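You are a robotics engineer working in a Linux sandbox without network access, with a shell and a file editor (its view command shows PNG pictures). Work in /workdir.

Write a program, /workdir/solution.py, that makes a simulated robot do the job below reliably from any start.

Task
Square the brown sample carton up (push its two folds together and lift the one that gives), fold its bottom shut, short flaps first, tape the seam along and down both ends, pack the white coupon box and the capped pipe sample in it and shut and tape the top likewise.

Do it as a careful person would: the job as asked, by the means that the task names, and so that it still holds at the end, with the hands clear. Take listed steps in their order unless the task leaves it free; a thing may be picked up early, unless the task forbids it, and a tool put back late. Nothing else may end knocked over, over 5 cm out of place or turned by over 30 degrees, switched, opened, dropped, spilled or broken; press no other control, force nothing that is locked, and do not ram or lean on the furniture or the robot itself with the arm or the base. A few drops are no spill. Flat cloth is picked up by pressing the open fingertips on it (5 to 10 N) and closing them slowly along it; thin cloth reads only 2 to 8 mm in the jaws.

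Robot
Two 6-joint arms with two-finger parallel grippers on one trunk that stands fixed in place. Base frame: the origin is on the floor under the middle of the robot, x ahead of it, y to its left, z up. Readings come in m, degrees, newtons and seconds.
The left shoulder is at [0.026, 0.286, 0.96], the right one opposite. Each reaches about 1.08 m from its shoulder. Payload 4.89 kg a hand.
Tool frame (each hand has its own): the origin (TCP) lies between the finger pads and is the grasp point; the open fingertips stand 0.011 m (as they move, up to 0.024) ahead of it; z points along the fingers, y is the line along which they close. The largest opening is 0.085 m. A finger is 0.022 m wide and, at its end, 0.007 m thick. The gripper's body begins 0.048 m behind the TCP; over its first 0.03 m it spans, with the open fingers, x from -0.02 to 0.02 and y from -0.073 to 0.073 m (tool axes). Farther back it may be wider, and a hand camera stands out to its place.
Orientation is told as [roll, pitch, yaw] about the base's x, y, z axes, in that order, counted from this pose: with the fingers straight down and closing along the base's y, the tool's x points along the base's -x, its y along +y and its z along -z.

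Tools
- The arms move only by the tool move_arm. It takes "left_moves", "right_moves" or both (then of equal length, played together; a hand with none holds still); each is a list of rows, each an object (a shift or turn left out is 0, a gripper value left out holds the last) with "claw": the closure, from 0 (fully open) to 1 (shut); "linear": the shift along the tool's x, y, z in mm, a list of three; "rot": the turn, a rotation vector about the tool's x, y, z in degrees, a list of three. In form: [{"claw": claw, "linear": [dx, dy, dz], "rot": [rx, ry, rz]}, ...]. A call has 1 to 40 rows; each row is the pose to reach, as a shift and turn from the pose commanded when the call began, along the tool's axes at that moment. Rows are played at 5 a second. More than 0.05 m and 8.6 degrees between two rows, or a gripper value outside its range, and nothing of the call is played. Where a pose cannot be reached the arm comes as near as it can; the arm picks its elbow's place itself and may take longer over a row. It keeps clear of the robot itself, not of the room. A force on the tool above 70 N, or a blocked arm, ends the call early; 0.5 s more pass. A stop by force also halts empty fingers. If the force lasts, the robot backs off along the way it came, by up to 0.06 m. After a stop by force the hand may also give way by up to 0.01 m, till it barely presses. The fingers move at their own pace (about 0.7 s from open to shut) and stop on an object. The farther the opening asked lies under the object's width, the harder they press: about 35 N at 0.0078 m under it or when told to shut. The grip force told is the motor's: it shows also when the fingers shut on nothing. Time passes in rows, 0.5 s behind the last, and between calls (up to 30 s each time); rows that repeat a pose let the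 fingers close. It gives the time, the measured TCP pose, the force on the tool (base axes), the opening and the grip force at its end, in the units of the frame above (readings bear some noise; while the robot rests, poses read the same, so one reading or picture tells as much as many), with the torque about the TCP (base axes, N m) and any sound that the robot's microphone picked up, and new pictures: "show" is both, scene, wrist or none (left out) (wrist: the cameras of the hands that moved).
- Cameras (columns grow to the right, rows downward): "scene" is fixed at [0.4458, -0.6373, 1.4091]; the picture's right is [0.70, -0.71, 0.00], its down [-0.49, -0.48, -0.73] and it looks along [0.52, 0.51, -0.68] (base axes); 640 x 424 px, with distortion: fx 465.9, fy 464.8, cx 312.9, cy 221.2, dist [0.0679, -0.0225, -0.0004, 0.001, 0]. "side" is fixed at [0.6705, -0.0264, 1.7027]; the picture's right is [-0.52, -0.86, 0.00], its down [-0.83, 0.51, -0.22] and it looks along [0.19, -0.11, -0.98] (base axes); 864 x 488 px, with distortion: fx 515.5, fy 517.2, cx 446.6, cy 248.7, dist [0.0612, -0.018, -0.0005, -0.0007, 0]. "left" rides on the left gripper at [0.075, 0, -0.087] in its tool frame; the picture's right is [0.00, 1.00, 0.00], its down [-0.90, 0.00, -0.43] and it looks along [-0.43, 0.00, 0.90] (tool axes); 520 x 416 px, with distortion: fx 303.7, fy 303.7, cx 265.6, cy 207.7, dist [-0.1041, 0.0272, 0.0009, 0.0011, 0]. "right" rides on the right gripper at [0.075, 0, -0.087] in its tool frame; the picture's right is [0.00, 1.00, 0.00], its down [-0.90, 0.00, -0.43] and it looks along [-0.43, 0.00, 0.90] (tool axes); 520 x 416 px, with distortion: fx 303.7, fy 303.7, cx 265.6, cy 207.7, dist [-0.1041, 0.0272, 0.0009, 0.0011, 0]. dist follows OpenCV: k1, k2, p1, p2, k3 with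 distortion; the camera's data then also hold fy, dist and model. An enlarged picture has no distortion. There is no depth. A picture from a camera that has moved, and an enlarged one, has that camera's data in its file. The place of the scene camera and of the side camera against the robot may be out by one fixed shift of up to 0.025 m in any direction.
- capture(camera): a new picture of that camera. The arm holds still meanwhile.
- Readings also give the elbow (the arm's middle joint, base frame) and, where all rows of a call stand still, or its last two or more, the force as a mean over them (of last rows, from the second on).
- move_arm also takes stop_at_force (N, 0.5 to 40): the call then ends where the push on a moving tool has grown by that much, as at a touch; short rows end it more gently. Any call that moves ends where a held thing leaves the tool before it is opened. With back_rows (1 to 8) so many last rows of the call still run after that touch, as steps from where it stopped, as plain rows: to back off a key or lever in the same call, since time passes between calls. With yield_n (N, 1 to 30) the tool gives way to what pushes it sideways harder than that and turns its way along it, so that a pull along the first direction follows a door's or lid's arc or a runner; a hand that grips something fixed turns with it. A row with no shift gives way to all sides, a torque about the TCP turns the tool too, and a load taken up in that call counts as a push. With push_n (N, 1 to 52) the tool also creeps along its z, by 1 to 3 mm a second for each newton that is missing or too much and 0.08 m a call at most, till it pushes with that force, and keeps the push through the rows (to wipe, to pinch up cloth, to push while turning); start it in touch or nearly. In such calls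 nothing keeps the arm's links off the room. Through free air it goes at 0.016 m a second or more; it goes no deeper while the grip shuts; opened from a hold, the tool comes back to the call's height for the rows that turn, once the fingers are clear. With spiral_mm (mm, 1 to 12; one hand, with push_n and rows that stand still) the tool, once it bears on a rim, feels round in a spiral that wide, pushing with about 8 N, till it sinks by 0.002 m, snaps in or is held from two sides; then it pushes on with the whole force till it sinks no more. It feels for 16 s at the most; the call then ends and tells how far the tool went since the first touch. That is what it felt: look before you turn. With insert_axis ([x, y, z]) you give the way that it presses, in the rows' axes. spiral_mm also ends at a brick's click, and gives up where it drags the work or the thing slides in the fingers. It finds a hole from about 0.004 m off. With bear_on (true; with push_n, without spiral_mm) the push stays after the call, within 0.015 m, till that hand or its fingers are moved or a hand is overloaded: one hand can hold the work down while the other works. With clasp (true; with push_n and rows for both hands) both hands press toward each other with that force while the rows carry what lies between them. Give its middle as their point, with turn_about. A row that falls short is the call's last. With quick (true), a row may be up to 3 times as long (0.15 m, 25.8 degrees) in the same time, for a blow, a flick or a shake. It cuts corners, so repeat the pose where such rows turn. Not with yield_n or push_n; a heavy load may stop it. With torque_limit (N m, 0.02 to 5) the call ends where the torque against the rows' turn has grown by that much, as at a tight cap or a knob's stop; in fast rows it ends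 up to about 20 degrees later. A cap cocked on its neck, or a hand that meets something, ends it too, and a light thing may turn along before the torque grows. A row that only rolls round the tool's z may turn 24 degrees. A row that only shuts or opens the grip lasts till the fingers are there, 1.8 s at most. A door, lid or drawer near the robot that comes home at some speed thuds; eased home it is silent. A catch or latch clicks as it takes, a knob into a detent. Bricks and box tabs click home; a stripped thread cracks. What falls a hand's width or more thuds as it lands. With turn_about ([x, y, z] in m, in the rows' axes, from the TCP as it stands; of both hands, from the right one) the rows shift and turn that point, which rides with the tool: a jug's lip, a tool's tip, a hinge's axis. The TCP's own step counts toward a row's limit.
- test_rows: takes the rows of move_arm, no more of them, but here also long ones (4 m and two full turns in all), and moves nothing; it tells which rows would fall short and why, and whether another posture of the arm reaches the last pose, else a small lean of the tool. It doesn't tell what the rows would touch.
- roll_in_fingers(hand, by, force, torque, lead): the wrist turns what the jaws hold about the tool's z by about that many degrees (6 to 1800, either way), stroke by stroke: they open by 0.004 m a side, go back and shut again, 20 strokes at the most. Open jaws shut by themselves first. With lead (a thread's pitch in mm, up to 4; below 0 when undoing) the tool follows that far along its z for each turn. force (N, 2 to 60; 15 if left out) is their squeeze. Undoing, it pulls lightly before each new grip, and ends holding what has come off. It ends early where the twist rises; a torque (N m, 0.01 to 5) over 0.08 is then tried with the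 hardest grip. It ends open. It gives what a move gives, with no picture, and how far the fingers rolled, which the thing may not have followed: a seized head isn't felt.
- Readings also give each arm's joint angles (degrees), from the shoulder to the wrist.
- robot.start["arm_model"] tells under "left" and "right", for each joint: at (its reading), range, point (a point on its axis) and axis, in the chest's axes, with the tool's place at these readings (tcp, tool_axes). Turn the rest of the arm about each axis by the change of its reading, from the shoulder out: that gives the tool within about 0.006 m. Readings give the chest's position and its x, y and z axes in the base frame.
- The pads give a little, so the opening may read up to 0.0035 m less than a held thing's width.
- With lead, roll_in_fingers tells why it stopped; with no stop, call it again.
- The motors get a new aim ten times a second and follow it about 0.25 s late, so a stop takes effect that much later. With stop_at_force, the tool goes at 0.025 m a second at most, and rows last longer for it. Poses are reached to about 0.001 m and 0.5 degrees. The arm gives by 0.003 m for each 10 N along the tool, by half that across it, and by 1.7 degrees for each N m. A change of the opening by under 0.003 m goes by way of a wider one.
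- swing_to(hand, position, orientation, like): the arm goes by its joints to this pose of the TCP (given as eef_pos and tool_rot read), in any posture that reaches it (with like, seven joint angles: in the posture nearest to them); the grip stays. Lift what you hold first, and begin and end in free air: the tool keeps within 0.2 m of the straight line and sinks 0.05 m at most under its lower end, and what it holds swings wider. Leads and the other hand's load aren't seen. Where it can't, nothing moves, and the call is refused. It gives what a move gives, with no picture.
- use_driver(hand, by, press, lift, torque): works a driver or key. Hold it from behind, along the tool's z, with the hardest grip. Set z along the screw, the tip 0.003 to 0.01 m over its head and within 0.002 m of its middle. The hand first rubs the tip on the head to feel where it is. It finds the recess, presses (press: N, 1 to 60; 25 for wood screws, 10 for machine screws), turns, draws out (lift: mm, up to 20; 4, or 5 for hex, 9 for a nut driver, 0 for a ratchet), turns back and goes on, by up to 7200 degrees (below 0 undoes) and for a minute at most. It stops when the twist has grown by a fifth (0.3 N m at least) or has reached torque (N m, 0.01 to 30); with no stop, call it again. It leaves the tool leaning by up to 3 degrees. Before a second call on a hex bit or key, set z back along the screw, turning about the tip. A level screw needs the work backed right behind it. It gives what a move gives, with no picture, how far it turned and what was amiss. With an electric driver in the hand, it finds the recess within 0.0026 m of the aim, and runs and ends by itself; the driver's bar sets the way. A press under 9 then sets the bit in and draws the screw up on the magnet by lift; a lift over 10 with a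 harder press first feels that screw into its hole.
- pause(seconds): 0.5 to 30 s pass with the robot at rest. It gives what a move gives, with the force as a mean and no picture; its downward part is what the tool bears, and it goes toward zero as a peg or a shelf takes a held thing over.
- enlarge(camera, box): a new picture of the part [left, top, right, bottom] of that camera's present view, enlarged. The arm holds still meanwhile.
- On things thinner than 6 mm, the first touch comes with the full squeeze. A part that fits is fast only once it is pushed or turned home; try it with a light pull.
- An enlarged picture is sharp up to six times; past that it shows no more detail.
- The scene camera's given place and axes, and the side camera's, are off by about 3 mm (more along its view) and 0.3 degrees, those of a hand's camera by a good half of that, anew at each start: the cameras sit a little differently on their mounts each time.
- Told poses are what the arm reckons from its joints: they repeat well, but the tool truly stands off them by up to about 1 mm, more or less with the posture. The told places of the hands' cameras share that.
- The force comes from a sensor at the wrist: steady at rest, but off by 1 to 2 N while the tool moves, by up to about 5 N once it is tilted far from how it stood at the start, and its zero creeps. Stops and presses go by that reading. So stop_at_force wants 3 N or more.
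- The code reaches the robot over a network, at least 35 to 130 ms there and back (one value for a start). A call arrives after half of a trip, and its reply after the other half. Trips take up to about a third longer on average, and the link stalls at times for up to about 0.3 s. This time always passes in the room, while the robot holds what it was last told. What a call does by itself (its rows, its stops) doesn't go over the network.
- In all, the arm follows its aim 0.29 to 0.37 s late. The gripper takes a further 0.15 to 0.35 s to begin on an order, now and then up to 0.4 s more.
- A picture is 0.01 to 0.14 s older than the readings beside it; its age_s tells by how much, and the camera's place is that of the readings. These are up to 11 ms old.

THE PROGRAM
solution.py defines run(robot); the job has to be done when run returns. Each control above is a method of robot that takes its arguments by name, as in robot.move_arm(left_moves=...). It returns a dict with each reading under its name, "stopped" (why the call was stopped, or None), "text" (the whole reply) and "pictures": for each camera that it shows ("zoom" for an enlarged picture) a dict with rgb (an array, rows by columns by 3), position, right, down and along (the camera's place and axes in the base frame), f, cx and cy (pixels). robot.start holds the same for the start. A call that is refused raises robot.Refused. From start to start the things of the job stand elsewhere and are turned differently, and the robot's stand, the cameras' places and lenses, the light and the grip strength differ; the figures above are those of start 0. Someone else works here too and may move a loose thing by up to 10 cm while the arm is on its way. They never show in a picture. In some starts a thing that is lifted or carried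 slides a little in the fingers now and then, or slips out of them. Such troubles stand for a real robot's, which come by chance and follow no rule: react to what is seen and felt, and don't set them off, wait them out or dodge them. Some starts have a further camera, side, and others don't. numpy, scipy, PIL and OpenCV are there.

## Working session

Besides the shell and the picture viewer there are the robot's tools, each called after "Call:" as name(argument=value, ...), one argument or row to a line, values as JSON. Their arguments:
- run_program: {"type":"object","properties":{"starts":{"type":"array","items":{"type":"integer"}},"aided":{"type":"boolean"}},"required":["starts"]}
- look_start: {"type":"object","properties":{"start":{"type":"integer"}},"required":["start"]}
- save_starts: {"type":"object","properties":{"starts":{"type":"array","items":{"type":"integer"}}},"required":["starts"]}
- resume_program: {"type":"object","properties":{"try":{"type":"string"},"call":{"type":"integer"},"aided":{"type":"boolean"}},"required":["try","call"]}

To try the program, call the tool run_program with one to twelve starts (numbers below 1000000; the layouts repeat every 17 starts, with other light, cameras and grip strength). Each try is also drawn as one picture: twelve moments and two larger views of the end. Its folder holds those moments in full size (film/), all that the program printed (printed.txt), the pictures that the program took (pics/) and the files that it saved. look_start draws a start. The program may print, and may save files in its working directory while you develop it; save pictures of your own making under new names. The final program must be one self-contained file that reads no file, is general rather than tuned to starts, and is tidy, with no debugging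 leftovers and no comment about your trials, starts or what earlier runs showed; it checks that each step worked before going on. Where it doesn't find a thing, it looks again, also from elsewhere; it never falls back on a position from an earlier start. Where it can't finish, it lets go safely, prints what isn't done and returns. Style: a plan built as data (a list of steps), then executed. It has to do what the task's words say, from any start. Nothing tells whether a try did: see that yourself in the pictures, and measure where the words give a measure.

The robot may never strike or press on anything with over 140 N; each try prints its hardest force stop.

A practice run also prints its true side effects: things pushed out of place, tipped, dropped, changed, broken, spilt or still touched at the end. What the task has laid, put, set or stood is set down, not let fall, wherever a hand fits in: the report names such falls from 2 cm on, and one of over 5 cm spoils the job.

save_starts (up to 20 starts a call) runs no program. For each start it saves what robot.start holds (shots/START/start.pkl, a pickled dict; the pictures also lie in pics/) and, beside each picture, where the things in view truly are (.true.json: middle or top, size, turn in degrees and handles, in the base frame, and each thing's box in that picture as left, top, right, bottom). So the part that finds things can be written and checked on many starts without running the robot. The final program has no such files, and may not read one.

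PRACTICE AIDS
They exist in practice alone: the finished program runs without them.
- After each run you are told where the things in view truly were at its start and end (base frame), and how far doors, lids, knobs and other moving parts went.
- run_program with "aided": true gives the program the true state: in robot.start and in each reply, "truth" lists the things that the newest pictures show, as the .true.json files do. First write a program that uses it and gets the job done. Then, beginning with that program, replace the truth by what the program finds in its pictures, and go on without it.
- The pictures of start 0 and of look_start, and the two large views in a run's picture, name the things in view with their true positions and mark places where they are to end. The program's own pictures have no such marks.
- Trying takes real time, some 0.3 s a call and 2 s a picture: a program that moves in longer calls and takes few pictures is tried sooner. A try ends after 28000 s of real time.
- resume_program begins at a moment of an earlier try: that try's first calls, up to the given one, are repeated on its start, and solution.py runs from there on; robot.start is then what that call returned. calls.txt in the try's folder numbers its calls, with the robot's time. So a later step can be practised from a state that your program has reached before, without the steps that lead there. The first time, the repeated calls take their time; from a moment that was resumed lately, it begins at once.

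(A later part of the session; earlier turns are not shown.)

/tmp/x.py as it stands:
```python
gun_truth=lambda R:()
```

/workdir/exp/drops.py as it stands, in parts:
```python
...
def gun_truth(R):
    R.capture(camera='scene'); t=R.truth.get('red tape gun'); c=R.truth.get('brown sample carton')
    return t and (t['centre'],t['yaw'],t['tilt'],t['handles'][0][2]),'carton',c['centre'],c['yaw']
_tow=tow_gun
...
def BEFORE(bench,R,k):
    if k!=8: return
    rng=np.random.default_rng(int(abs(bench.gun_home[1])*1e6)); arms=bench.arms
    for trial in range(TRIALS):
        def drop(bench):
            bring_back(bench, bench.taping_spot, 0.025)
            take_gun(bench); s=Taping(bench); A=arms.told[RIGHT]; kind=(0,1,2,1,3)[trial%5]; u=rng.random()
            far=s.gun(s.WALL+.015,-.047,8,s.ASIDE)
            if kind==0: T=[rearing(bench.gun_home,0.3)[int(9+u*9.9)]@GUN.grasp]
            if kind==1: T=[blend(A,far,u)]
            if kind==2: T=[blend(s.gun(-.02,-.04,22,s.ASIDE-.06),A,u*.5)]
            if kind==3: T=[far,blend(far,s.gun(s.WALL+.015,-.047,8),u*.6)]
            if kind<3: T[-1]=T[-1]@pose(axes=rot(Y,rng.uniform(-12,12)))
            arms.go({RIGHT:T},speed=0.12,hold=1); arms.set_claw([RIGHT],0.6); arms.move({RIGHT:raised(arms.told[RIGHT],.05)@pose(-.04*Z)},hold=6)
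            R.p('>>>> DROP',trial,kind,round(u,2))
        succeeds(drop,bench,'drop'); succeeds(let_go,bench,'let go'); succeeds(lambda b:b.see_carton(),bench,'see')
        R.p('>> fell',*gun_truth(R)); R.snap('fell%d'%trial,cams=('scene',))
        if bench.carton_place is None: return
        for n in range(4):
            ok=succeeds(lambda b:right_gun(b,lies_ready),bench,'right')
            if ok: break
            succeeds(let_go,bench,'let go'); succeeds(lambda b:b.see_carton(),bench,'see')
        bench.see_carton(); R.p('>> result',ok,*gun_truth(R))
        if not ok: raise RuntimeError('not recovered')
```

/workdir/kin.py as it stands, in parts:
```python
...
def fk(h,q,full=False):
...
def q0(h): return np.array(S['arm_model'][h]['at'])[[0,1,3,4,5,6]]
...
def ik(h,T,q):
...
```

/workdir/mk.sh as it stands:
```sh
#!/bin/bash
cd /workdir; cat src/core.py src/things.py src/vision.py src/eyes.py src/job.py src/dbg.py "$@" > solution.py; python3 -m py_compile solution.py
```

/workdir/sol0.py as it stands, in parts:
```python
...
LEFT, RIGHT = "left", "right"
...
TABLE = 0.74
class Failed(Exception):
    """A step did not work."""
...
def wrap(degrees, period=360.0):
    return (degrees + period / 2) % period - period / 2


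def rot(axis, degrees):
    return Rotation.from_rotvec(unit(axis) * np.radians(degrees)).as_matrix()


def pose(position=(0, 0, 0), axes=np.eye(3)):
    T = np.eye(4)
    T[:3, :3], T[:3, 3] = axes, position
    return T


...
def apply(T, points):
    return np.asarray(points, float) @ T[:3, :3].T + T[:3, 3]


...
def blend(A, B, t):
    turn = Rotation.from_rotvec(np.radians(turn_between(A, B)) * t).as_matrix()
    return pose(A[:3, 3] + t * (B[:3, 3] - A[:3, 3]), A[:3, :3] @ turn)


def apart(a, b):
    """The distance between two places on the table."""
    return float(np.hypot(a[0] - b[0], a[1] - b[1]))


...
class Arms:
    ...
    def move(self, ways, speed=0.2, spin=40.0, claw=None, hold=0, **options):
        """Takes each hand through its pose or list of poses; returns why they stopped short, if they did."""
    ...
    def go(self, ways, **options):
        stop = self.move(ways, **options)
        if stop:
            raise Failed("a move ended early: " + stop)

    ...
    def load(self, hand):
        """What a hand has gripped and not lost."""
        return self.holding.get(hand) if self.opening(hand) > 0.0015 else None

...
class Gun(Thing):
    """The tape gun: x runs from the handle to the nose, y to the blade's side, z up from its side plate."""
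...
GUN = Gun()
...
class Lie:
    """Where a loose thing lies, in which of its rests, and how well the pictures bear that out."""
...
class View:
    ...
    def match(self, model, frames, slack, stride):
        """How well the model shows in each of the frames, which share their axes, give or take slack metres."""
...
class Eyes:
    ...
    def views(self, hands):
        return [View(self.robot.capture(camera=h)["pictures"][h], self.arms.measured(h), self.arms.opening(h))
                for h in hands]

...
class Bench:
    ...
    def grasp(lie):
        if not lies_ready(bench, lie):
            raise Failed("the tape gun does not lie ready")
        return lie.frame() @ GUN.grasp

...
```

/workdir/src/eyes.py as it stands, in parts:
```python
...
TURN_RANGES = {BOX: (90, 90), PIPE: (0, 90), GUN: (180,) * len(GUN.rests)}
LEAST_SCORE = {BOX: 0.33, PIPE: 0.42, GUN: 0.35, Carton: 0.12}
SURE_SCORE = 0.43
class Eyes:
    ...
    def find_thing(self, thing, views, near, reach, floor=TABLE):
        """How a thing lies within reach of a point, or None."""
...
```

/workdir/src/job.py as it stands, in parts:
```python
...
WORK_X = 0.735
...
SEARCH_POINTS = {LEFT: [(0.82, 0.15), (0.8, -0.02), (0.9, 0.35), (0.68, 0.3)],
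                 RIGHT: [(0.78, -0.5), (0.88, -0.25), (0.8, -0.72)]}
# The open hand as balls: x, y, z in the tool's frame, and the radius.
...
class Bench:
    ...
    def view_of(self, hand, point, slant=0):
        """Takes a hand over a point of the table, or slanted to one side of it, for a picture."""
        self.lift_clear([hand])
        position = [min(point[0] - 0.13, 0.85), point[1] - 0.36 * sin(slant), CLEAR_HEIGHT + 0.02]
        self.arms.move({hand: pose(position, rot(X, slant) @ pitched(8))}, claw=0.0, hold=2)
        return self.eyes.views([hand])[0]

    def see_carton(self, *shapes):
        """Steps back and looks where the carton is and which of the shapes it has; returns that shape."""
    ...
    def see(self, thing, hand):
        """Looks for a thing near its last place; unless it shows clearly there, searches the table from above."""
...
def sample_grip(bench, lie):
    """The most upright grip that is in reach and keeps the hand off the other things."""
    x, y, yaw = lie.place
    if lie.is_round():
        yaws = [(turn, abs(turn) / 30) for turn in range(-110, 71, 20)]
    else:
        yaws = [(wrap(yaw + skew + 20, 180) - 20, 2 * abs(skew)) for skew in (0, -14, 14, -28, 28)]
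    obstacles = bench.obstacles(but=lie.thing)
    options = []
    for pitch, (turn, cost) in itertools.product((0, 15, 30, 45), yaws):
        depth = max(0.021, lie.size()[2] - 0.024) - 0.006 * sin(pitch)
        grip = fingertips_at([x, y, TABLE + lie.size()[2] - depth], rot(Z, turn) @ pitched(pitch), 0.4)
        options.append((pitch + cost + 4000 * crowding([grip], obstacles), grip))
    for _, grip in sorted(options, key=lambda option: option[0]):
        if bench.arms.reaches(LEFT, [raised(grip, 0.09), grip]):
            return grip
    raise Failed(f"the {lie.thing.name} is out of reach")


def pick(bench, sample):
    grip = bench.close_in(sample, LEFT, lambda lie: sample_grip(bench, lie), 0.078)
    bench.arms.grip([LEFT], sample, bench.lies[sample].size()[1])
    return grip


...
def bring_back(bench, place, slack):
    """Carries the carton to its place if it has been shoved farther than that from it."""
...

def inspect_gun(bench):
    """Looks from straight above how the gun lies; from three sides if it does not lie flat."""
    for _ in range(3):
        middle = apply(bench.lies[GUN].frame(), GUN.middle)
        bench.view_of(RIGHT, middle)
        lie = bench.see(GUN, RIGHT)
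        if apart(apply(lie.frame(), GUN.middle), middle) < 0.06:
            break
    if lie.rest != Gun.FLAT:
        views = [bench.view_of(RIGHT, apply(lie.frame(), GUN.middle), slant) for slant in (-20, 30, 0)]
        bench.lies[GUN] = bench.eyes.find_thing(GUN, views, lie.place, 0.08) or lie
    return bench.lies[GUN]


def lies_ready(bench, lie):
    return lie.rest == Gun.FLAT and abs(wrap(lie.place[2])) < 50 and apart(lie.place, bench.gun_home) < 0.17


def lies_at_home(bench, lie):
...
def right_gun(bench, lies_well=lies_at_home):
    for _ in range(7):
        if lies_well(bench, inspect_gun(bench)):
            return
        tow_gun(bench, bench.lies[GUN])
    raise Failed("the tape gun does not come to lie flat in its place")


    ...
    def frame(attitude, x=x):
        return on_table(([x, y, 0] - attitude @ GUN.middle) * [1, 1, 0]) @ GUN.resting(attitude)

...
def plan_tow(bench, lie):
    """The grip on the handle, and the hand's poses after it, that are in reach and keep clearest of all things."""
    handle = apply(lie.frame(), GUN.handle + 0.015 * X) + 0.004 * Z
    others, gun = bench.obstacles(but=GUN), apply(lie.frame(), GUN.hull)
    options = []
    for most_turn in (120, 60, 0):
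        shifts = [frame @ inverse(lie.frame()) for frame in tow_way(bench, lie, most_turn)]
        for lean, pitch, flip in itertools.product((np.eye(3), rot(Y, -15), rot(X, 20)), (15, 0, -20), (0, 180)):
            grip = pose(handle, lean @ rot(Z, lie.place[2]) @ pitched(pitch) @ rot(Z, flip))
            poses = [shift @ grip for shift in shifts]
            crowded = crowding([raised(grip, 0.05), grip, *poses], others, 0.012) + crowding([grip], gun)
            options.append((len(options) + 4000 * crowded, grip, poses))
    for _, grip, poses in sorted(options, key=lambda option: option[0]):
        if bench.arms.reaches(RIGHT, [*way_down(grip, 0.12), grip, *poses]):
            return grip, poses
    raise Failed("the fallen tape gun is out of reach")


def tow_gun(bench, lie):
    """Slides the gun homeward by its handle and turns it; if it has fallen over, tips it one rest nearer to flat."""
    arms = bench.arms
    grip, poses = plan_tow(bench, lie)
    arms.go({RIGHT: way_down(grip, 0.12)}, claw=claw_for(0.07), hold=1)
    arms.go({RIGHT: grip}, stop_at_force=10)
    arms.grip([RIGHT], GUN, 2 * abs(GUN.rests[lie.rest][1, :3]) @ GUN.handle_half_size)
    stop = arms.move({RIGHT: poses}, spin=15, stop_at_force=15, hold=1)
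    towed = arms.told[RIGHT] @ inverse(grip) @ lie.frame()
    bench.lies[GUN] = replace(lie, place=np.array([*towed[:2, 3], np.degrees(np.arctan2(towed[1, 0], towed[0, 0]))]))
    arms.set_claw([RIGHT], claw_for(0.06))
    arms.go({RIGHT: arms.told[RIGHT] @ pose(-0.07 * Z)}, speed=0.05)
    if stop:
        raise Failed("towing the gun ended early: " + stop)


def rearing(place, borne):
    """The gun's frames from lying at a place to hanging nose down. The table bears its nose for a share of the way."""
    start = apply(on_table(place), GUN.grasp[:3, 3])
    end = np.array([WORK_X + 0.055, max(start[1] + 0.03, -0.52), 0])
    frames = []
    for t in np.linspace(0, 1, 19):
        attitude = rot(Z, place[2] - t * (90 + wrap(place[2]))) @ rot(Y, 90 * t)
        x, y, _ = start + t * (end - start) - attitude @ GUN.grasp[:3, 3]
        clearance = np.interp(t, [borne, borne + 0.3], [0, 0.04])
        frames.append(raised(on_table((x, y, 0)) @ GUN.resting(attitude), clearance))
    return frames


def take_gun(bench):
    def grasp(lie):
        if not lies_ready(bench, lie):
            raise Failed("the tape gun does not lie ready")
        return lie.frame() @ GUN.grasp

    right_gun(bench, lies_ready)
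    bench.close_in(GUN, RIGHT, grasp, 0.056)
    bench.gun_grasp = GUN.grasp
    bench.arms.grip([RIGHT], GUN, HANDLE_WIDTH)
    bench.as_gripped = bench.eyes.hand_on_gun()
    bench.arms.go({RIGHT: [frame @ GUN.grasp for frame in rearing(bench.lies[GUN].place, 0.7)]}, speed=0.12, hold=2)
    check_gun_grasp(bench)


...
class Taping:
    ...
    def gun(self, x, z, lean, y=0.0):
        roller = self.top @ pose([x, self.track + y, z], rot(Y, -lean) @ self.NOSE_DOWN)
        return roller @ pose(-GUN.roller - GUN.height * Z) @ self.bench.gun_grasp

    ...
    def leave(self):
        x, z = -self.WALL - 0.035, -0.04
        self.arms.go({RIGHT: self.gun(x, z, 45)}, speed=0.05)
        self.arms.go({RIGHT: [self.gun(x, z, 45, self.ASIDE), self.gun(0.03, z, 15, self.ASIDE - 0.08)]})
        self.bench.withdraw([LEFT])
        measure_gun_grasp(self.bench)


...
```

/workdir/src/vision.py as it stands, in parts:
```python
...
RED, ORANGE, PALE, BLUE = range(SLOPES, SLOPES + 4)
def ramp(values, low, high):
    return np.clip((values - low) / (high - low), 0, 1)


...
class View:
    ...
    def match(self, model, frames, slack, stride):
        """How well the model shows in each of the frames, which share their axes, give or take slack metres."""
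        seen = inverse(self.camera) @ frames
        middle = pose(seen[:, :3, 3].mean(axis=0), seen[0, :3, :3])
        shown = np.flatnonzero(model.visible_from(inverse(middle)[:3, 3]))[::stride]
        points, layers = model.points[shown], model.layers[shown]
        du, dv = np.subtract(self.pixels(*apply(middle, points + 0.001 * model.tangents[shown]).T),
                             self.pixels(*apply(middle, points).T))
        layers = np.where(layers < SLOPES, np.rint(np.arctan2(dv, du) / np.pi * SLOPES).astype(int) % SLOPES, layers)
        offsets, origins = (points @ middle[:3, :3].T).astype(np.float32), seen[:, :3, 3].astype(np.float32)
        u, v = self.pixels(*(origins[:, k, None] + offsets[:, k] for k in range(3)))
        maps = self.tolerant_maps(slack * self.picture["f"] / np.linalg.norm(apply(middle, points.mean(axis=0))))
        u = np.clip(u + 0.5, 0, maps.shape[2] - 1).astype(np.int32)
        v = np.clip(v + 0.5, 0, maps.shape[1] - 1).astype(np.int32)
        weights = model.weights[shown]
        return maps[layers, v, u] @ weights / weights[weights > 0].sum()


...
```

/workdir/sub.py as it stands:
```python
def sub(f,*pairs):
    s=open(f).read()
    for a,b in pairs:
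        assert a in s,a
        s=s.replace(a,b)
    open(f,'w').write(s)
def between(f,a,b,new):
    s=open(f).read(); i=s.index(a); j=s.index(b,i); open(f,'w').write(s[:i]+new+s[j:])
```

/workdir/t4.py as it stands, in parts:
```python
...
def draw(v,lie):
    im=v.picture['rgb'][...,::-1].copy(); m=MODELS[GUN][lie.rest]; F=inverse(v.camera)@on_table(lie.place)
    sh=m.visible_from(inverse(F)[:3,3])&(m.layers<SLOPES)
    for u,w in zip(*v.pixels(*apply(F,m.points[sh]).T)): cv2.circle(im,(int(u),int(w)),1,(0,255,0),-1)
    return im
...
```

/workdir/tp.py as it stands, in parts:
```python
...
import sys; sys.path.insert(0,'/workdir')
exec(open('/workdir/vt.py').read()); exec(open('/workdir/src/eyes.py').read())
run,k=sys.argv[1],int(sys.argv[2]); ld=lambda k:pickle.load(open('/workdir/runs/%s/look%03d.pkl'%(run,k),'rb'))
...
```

```bash
cd /workdir
grep -h "tape gun" runs/055_start20/log.txt | grep look | tail -12 | sed 's/array//g; s/  */ /g; s/err.*) / /' | cut -c1-170; cat > t7.py <<'E'
import re,glob,numpy as np
for d in sorted(glob.glob('runs/055*')):
    out=[]
    for l in open(d+'/log.txt'):
        m=re.match(r'\s+look(\d+) tape gun \((\d+), array.*?\)\) (\[.*?\]) err \(array\((\[.*?\])',l)
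        if m and int(m[2]): out.append('%s:r%s %.2f e%.0f'%(m[1],m[2],max(eval(m[3])),np.linalg.norm(eval(m[4]))))
    print(d,' | '.join(out))
E
python3 t7.py; cat > t8.py <<'E'
import kin,numpy as np
from sol0 import *
for x in (.79,.83,.86,.88):
    o=[]
    for y in (-.3,-.4,-.45,-.5,-.55,-.6):
        T=pose([x,y,.99],rot(Z,-90)@rot(Y,90)@GUN.grasp[:3,:3]); q=kin.q0('right'); A=kin.fk('right',q)
        for t in np.linspace(0,1,15): q,e,_=kin.ik('right',blend(A,T,t),q)
        o.append((y,round(e,3),int(np.round(q[3] if abs(q).max()>7 else np.degrees(q[3])))))
    print(x,o)
E
python3 t8.py
```

```text
 look69 tape gun None [0.16, 0.11, 0.15, 0.13, 0.12, 0.13, 0.12, 0.15, 0.16, 0.22, 0.23]  23.9s
 look72 tape gun None [0.06, 0.11, 0.15, 0.12, 0.12, 0.12, 0.13, 0.13, 0.12, 0.15, 0.11]  32.9s
 look75 tape gun None [0.08, 0.14, 0.29, 0.24, 0.26, 0.29, 0.28, 0.31, 0.3, 0.3, 0.3]  14.7s
 look76 tape gun (8, ([ 1.041 , -0.484 , 3.1216])) [0.1, 0.15, 0.3, 0.24, 0.26, 0.28, 0.3, 0.33, 0.36, 0.34, 0.31]  33.0s
 look77 tape gun None [0.11, 0.21, 0.26, 0.24, 0.22, 0.15, 0.15, 0.23, 0.27, 0.28, 0.27]  30.5s
 look78 tape gun None [0.16, 0.11, 0.14, 0.14, 0.12, 0.13, 0.15, 0.21, 0.17, 0.2, 0.23]  19.3s
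 look81 tape gun None [0.06, 0.11, 0.15, 0.11, 0.12, 0.13, 0.13, 0.13, 0.12, 0.15, 0.11]  26.3s
 look84 tape gun None [0.07, 0.19, 0.3, 0.25, 0.26, 0.29, 0.28, 0.31, 0.3, 0.28, 0.3]  18.7s
 look85 tape gun (8, ([ 0.997 , -0.488 , 3.7459])) [0.09, 0.15, 0.31, 0.26, 0.26, 0.28, 0.31, 0.32, 0.36, 0.34, 0.32]  24.6s
 look86 tape gun None [0.11, 0.21, 0.27, 0.25, 0.22, 0.14, 0.19, 0.22, 0.26, 0.26, 0.28]  19.3s
 look87 tape gun None [0.17, 0.12, 0.15, 0.14, 0.11, 0.13, 0.13, 0.12, 0.17, 0.18, 0.2]  23.1s
 look90 tape gun None [0.06, 0.11, 0.15, 0.12, 0.13, 0.13, 0.13, 0.13, 0.13, 0.14, 0.12]  29.9s
runs/055_start20 53:r8 0.35 e412 | 58:r8 0.37 e411 | 67:r8 0.37 e412 | 76:r8 0.36 e413 | 85:r8 0.36 e374
runs/055_start21 25:r1 0.47 e3 | 27:r1 0.54 e3 | 30:r1 0.53 e3 | 33:r1 0.55 e4 | 36:r1 0.52 e4 | 38:r1 0.54 e4 | 41:r1 0.54 e4 | 69:r3 0.38 e7 | 70:r3 0.52 e3 | 72:r3 0.61 e3 | 75:r3 0.53 e2 | 77:r3 0.44 e4 | 80:r3 0.42 e5 | 93:r3 0.60 e3 | 95:r3 0.37 e3 | 97:r3 0.59 e2 | 100:r3 0.42 e2 | 102:r3 0.42 e5 | 103:r3 0.45 e5 | 106:r3 0.47 e5
runs/055_start31 29:r3 0.41 e4 | 32:r3 0.41 e3 | 34:r3 0.41 e4 | 38:r3 0.43 e3 | 52:r1 0.45 e1 | 54:r1 0.48 e1 | 57:r1 0.50 e2 | 60:r1 0.48 e1 | 63:r1 0.50 e2 | 65:r1 0.53 e3 | 68:r1 0.51 e2 | 70:r5 0.52 e15 | 73:r3 0.49 e3
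runs/055_start33 
0.79 [(-0.3, np.float64(0.0), 87), (-0.4, np.float64(0.0), 75), (-0.45, np.float64(0.0), 70), (-0.5, np.float64(0.0), 64), (-0.55, np.float64(0.0), 58), (-0.6, np.float64(0.0), 52)]
0.83 [(-0.3, np.float64(0.0), 84), (-0.4, np.float64(0.0), 72), (-0.45, np.float64(0.0), 66), (-0.5, np.float64(0.0), 60), (-0.55, np.float64(0.0), 53), (-0.6, np.float64(0.0), 44)]
0.86 [(-0.3, np.float64(0.0), 81), (-0.4, np.float64(0.0), 69), (-0.45, np.float64(0.0), 63), (-0.5, np.float64(0.0), 56), (-0.55, np.float64(0.0), 47), (-0.6, np.float64(1.024), 1)]
0.88 [(-0.3, np.float64(0.0), 79), (-0.4, np.float64(0.0), 66), (-0.45, np.float64(0.0), 60), (-0.5, np.float64(0.0), 51), (-0.55, np.float64(0.442), 36), (-0.6, np.float64(2.478), -66)]
```

```bash
cd /workdir; cat > t9.py <<'E'
from t4 import *
import pickle,reg,sol0,sys
ims=[]
for a in sys.argv[1:]:
    run,k=a.split(':'); f='runs/%s/look%03d.pkl'%(run,int(k)); r=pickle.load(open(f,'rb')); v=reg.views(sol0,f,r)[-1]
    ims.append(np.vstack([draw(v,Lie(GUN,r['rest'],r['place'])),(np.dstack([v.maps[PALE],v.maps[ORANGE],v.maps[RED]])*255).astype(np.uint8)]))
cv2.imwrite('v/a.png',cv2.resize(np.hstack(ims),None,fx=.8,fy=.8))
E
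python3 t9.py 055_start20:85 055_start21:95 055_start31:70
```

```text
(no output)
```

View /workdir/v/a.png

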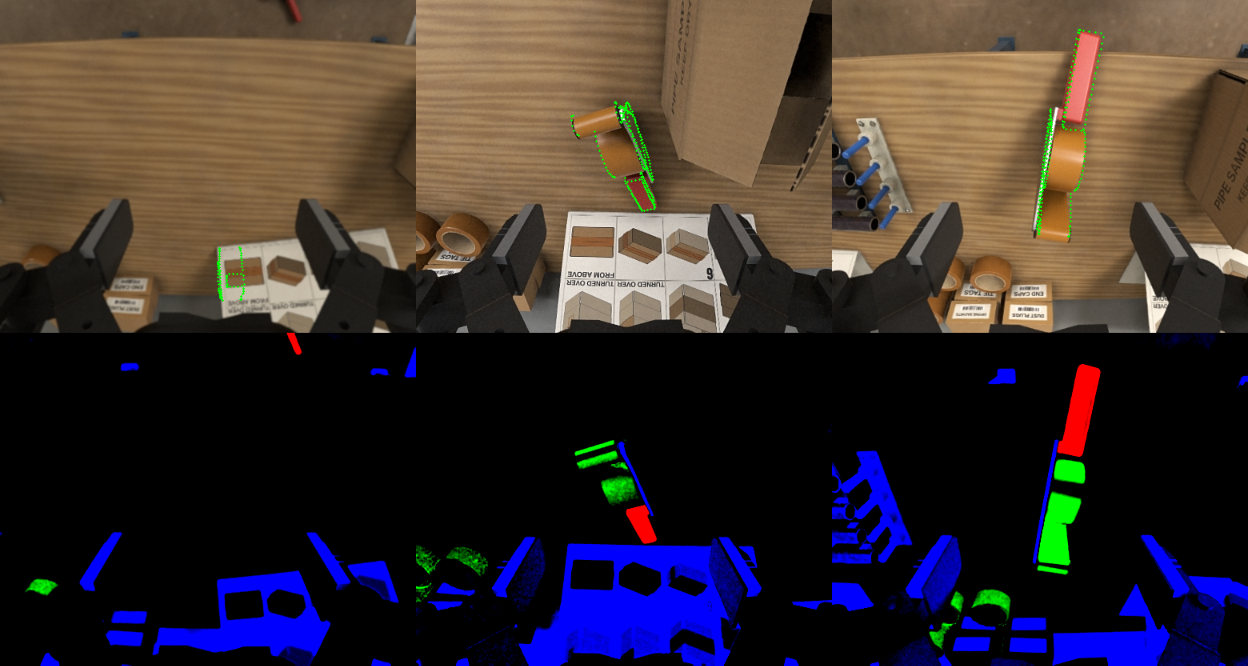

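```bash
cd /workdir; grep -h -B5 -A1 "towing the gun ended" runs/055_start{21,31}/log.txt | sed 's/W=.*//' | cut -c1-130; cat > e.py <<'E'
from sub import *
sub('src/vision.py',
("""        weights = model.weights[shown]
        return maps[layers, v, u] @ weights / weights[weights > 0].sum()
""","""        hits, weights = maps[layers, v, u], model.weights[shown]
        red = (layers == RED) & (weights > 0)
        trust = ramp(hits[:, red].mean(axis=1), -0.2, 0.2) if red.any() else 1
        return trust * (hits @ weights) / weights[weights > 0].sum()
"""))
sub('src/eyes.py',("GUN: 0.35","GUN: 0.3"))
sub('src/job.py',
("(0.88, -0.25), (0.8, -0.72)]","(0.7, -0.27), (0.9, -0.2), (0.8, -0.72)]"),
("(np.eye(3), rot(Y, -15), rot(X, 20)), (15, 0, -20), (0, 180)):","leans, (15, 0, -20), (0, 180)):"),
("""    options = []
    for most_turn""","""    leans = (np.eye(3), rot(Y, -15), rot(X, 20), rot(Y, -30))
    options = []
    for most_turn"""),
("end = np.array([WORK_X + 0.055, max(start[1] + 0.03, -0.52), 0])","end = np.array([WORK_X + 0.12, max(start[1] + 0.02, -0.47), 0])"),
("self.gun(0.03, z, 15, self.ASIDE - 0.08)]","self.gun(0.11, z, 8, self.ASIDE - 0.1)]"),
("    arms.go({RIGHT: arms.told[RIGHT] @ pose(-0.07 * Z)}, speed=0.05)","    arms.move({RIGHT: arms.told[RIGHT] @ pose(-0.07 * Z)}, speed=0.05)"),
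)
between('src/job.py','def inspect_gun','def lies_ready','''def inspect_gun(bench):
    """Looks from straight above how the gun lies; from three sides unless it plainly lies flat."""
    for _ in range(3):
        middle = apply(bench.lies[GUN].frame(), GUN.middle)
        bench.view_of(RIGHT, middle)
        lie = bench.see(GUN, RIGHT)
        if lie.rest != Gun.FLAT or lie.score < SURE_SCORE:
            views = [bench.view_of(RIGHT, apply(lie.frame(), GUN.middle), slant) for slant in (-20, 30, 0)]
            lie = bench.eyes.find_thing(GUN, views, lie.place, 0.09)
            if lie:
                bench.lies[GUN] = lie
                return lie
        elif apart(apply(lie.frame(), GUN.middle), middle) < 0.06:
            return lie
    raise Failed("it does not show how the tape gun lies")


''')
E
python3 e.py
```

```text
#150  R[808,-469,762] F[-0.1,0.7,-0.1] o70.4 
#151  R[808,-469,766] F[1.3,1.4,5.8] o22.0 g42 
#152  R[830,-372,766] F[3.4,0.5,3.0] o22.0 | stopped in row 5 (right hand): touch 
#153  R[830,-372,766] F[-0.1,0.9,0.5] o60.5 
#154  R[847,-370,833] F[0.3,0.3,0.0] o60.5 
!! Trouble at 'right': towing the gun ended early: stopped in row 5 (right hand): the force on the tool changed by as much as was 
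#155  L[634,158,1160] F[-1.3,-0.4,1.6] o85.1 R[845,-370,1040] F[-0.1,-0.3,-0.1] o60.5 
--
#261  R[770,-332,762] F[0.0,-0.3,0.8] o70.4 
#262  R[771,-332,766] F[0.4,-2.1,8.7] o22.0 g28 
#263  R[828,-405,766] F[1.0,0.1,0.8] o22.0 | stopped in row 6 (right hand): touch 
#264  R[827,-405,766] F[-0.2,-0.4,0.7] o60.8 
#265  R[843,-415,833] F[-0.4,-0.5,-0.1] o60.8 
!! Trouble at 'right': towing the gun ended early: stopped in row 6 (right hand): the force on the tool changed by as much as was 
#266  L[635,260,1159] F[0.7,-0.1,-1.7] o85.3 R[844,-415,1039] F[-0.2,0.0,0.5] o60.8 
```

```bash
cd /workdir; cat > e.py <<'E'
from sub import *
sub('src/job.py',
("""GUN.handle + 0.015 * X) + 0.004 * Z
""","""GUN.handle + 0.015 * X)
    handle[2] = max(handle[2] + 0.004, TABLE + 0.03)
"""),
("""    if stop:
        raise Failed("towing the gun ended early: " + stop)
""","""    if stop:
        raise Failed("towing the gun ended early: " + stop)
    bench.see_carton()
"""),
("""    return lie.rest == Gun.FLAT and abs(wrap(lie.place[2])) < 50 and apart(lie.place, bench.gun_home) < 0.17
""","""    return (lie.rest == Gun.FLAT and abs(wrap(lie.place[2])) < 50 and apart(lie.place, bench.gun_home) < 0.17
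            and lie.place[1] < max(bench.gun_home[1] + 0.05, bench.taping_spot[1] - 0.25))
"""),
("""    right_gun(bench, lies_ready)
    bench.close_in""","""    bench.close_in"""),
("""    bring_back(bench, bench.taping_spot, 0.025)
    take_gun""","""    right_gun(bench, lies_ready)
    bring_back(bench, bench.taping_spot, 0.025)
    take_gun"""))
sub('exp/drops.py',("int(abs(bench.gun_home[1])*1e6)","int(abs(bench.gun_home[1])*1e6)+1"),("(0,1,2,1,3)[trial%5]","(1,2,0,1,3)[trial%5]"),("int(9+u*9.9)","int(13+u*5.9)"),("blend(s.gun(-.02,-.04,22,s.ASIDE-.06),A,u*.5)","blend(s.gun(0.0,-.04,23,s.ASIDE-.06),s.gun(.11,-.04,8,s.ASIDE-.1),u)"),
("            bring_back(bench, bench.taping_spot, 0.025)\n","            right_gun(bench,lies_ready); bring_back(bench, bench.taping_spot, 0.025)\n"),
("'carton',c['centre'],c['yaw']","'C',c['centre'][:2],c['yaw']"))
E
python3 e.py; ./mk.sh exp/debug.py; python3 mock.py | tail -3; ./mk.sh exp/debug.py exp/drops.py /tmp/x.py; python3 mock.py | tail -3;  ./mk.sh exp/debug.py exp/drops.py
```

```text
  reach right ['stand_up', 'go', 'move'] [ 0.5803 -0.2576  0.7921] 0.016
('DONE',)
mock calls 288
  reach right ['stand_up', 'go', 'move'] [ 0.5803 -0.2576  0.7921] 0.016
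('DONE',)
mock calls 255
```

```bash
cd /workdir && ls && wc -l src/*.py
```

```text
__pycache__
cm.py
e.py
exp
geo.py
kin.py
last.sh
lay.py
lg.sh
lk.py
mk.sh
mock.py
mont.py
montage0.py
old
pics
reg.py
res.sh
rl.sh
runs
shots
sol0.py
solold.py
solution.py
src
st.sh
start0
sub.py
t1.py
t2.py
t3.py
t4.py
t5.py
t6.py
t7.py
t8.py
t9.py
top.py
tp.py
v
vt.py
  227 src/core.py
   48 src/dbg.py
   77 src/eyes.py
  859 src/job.py
  125 src/things.py
  251 src/vision.py
 1587 total
```

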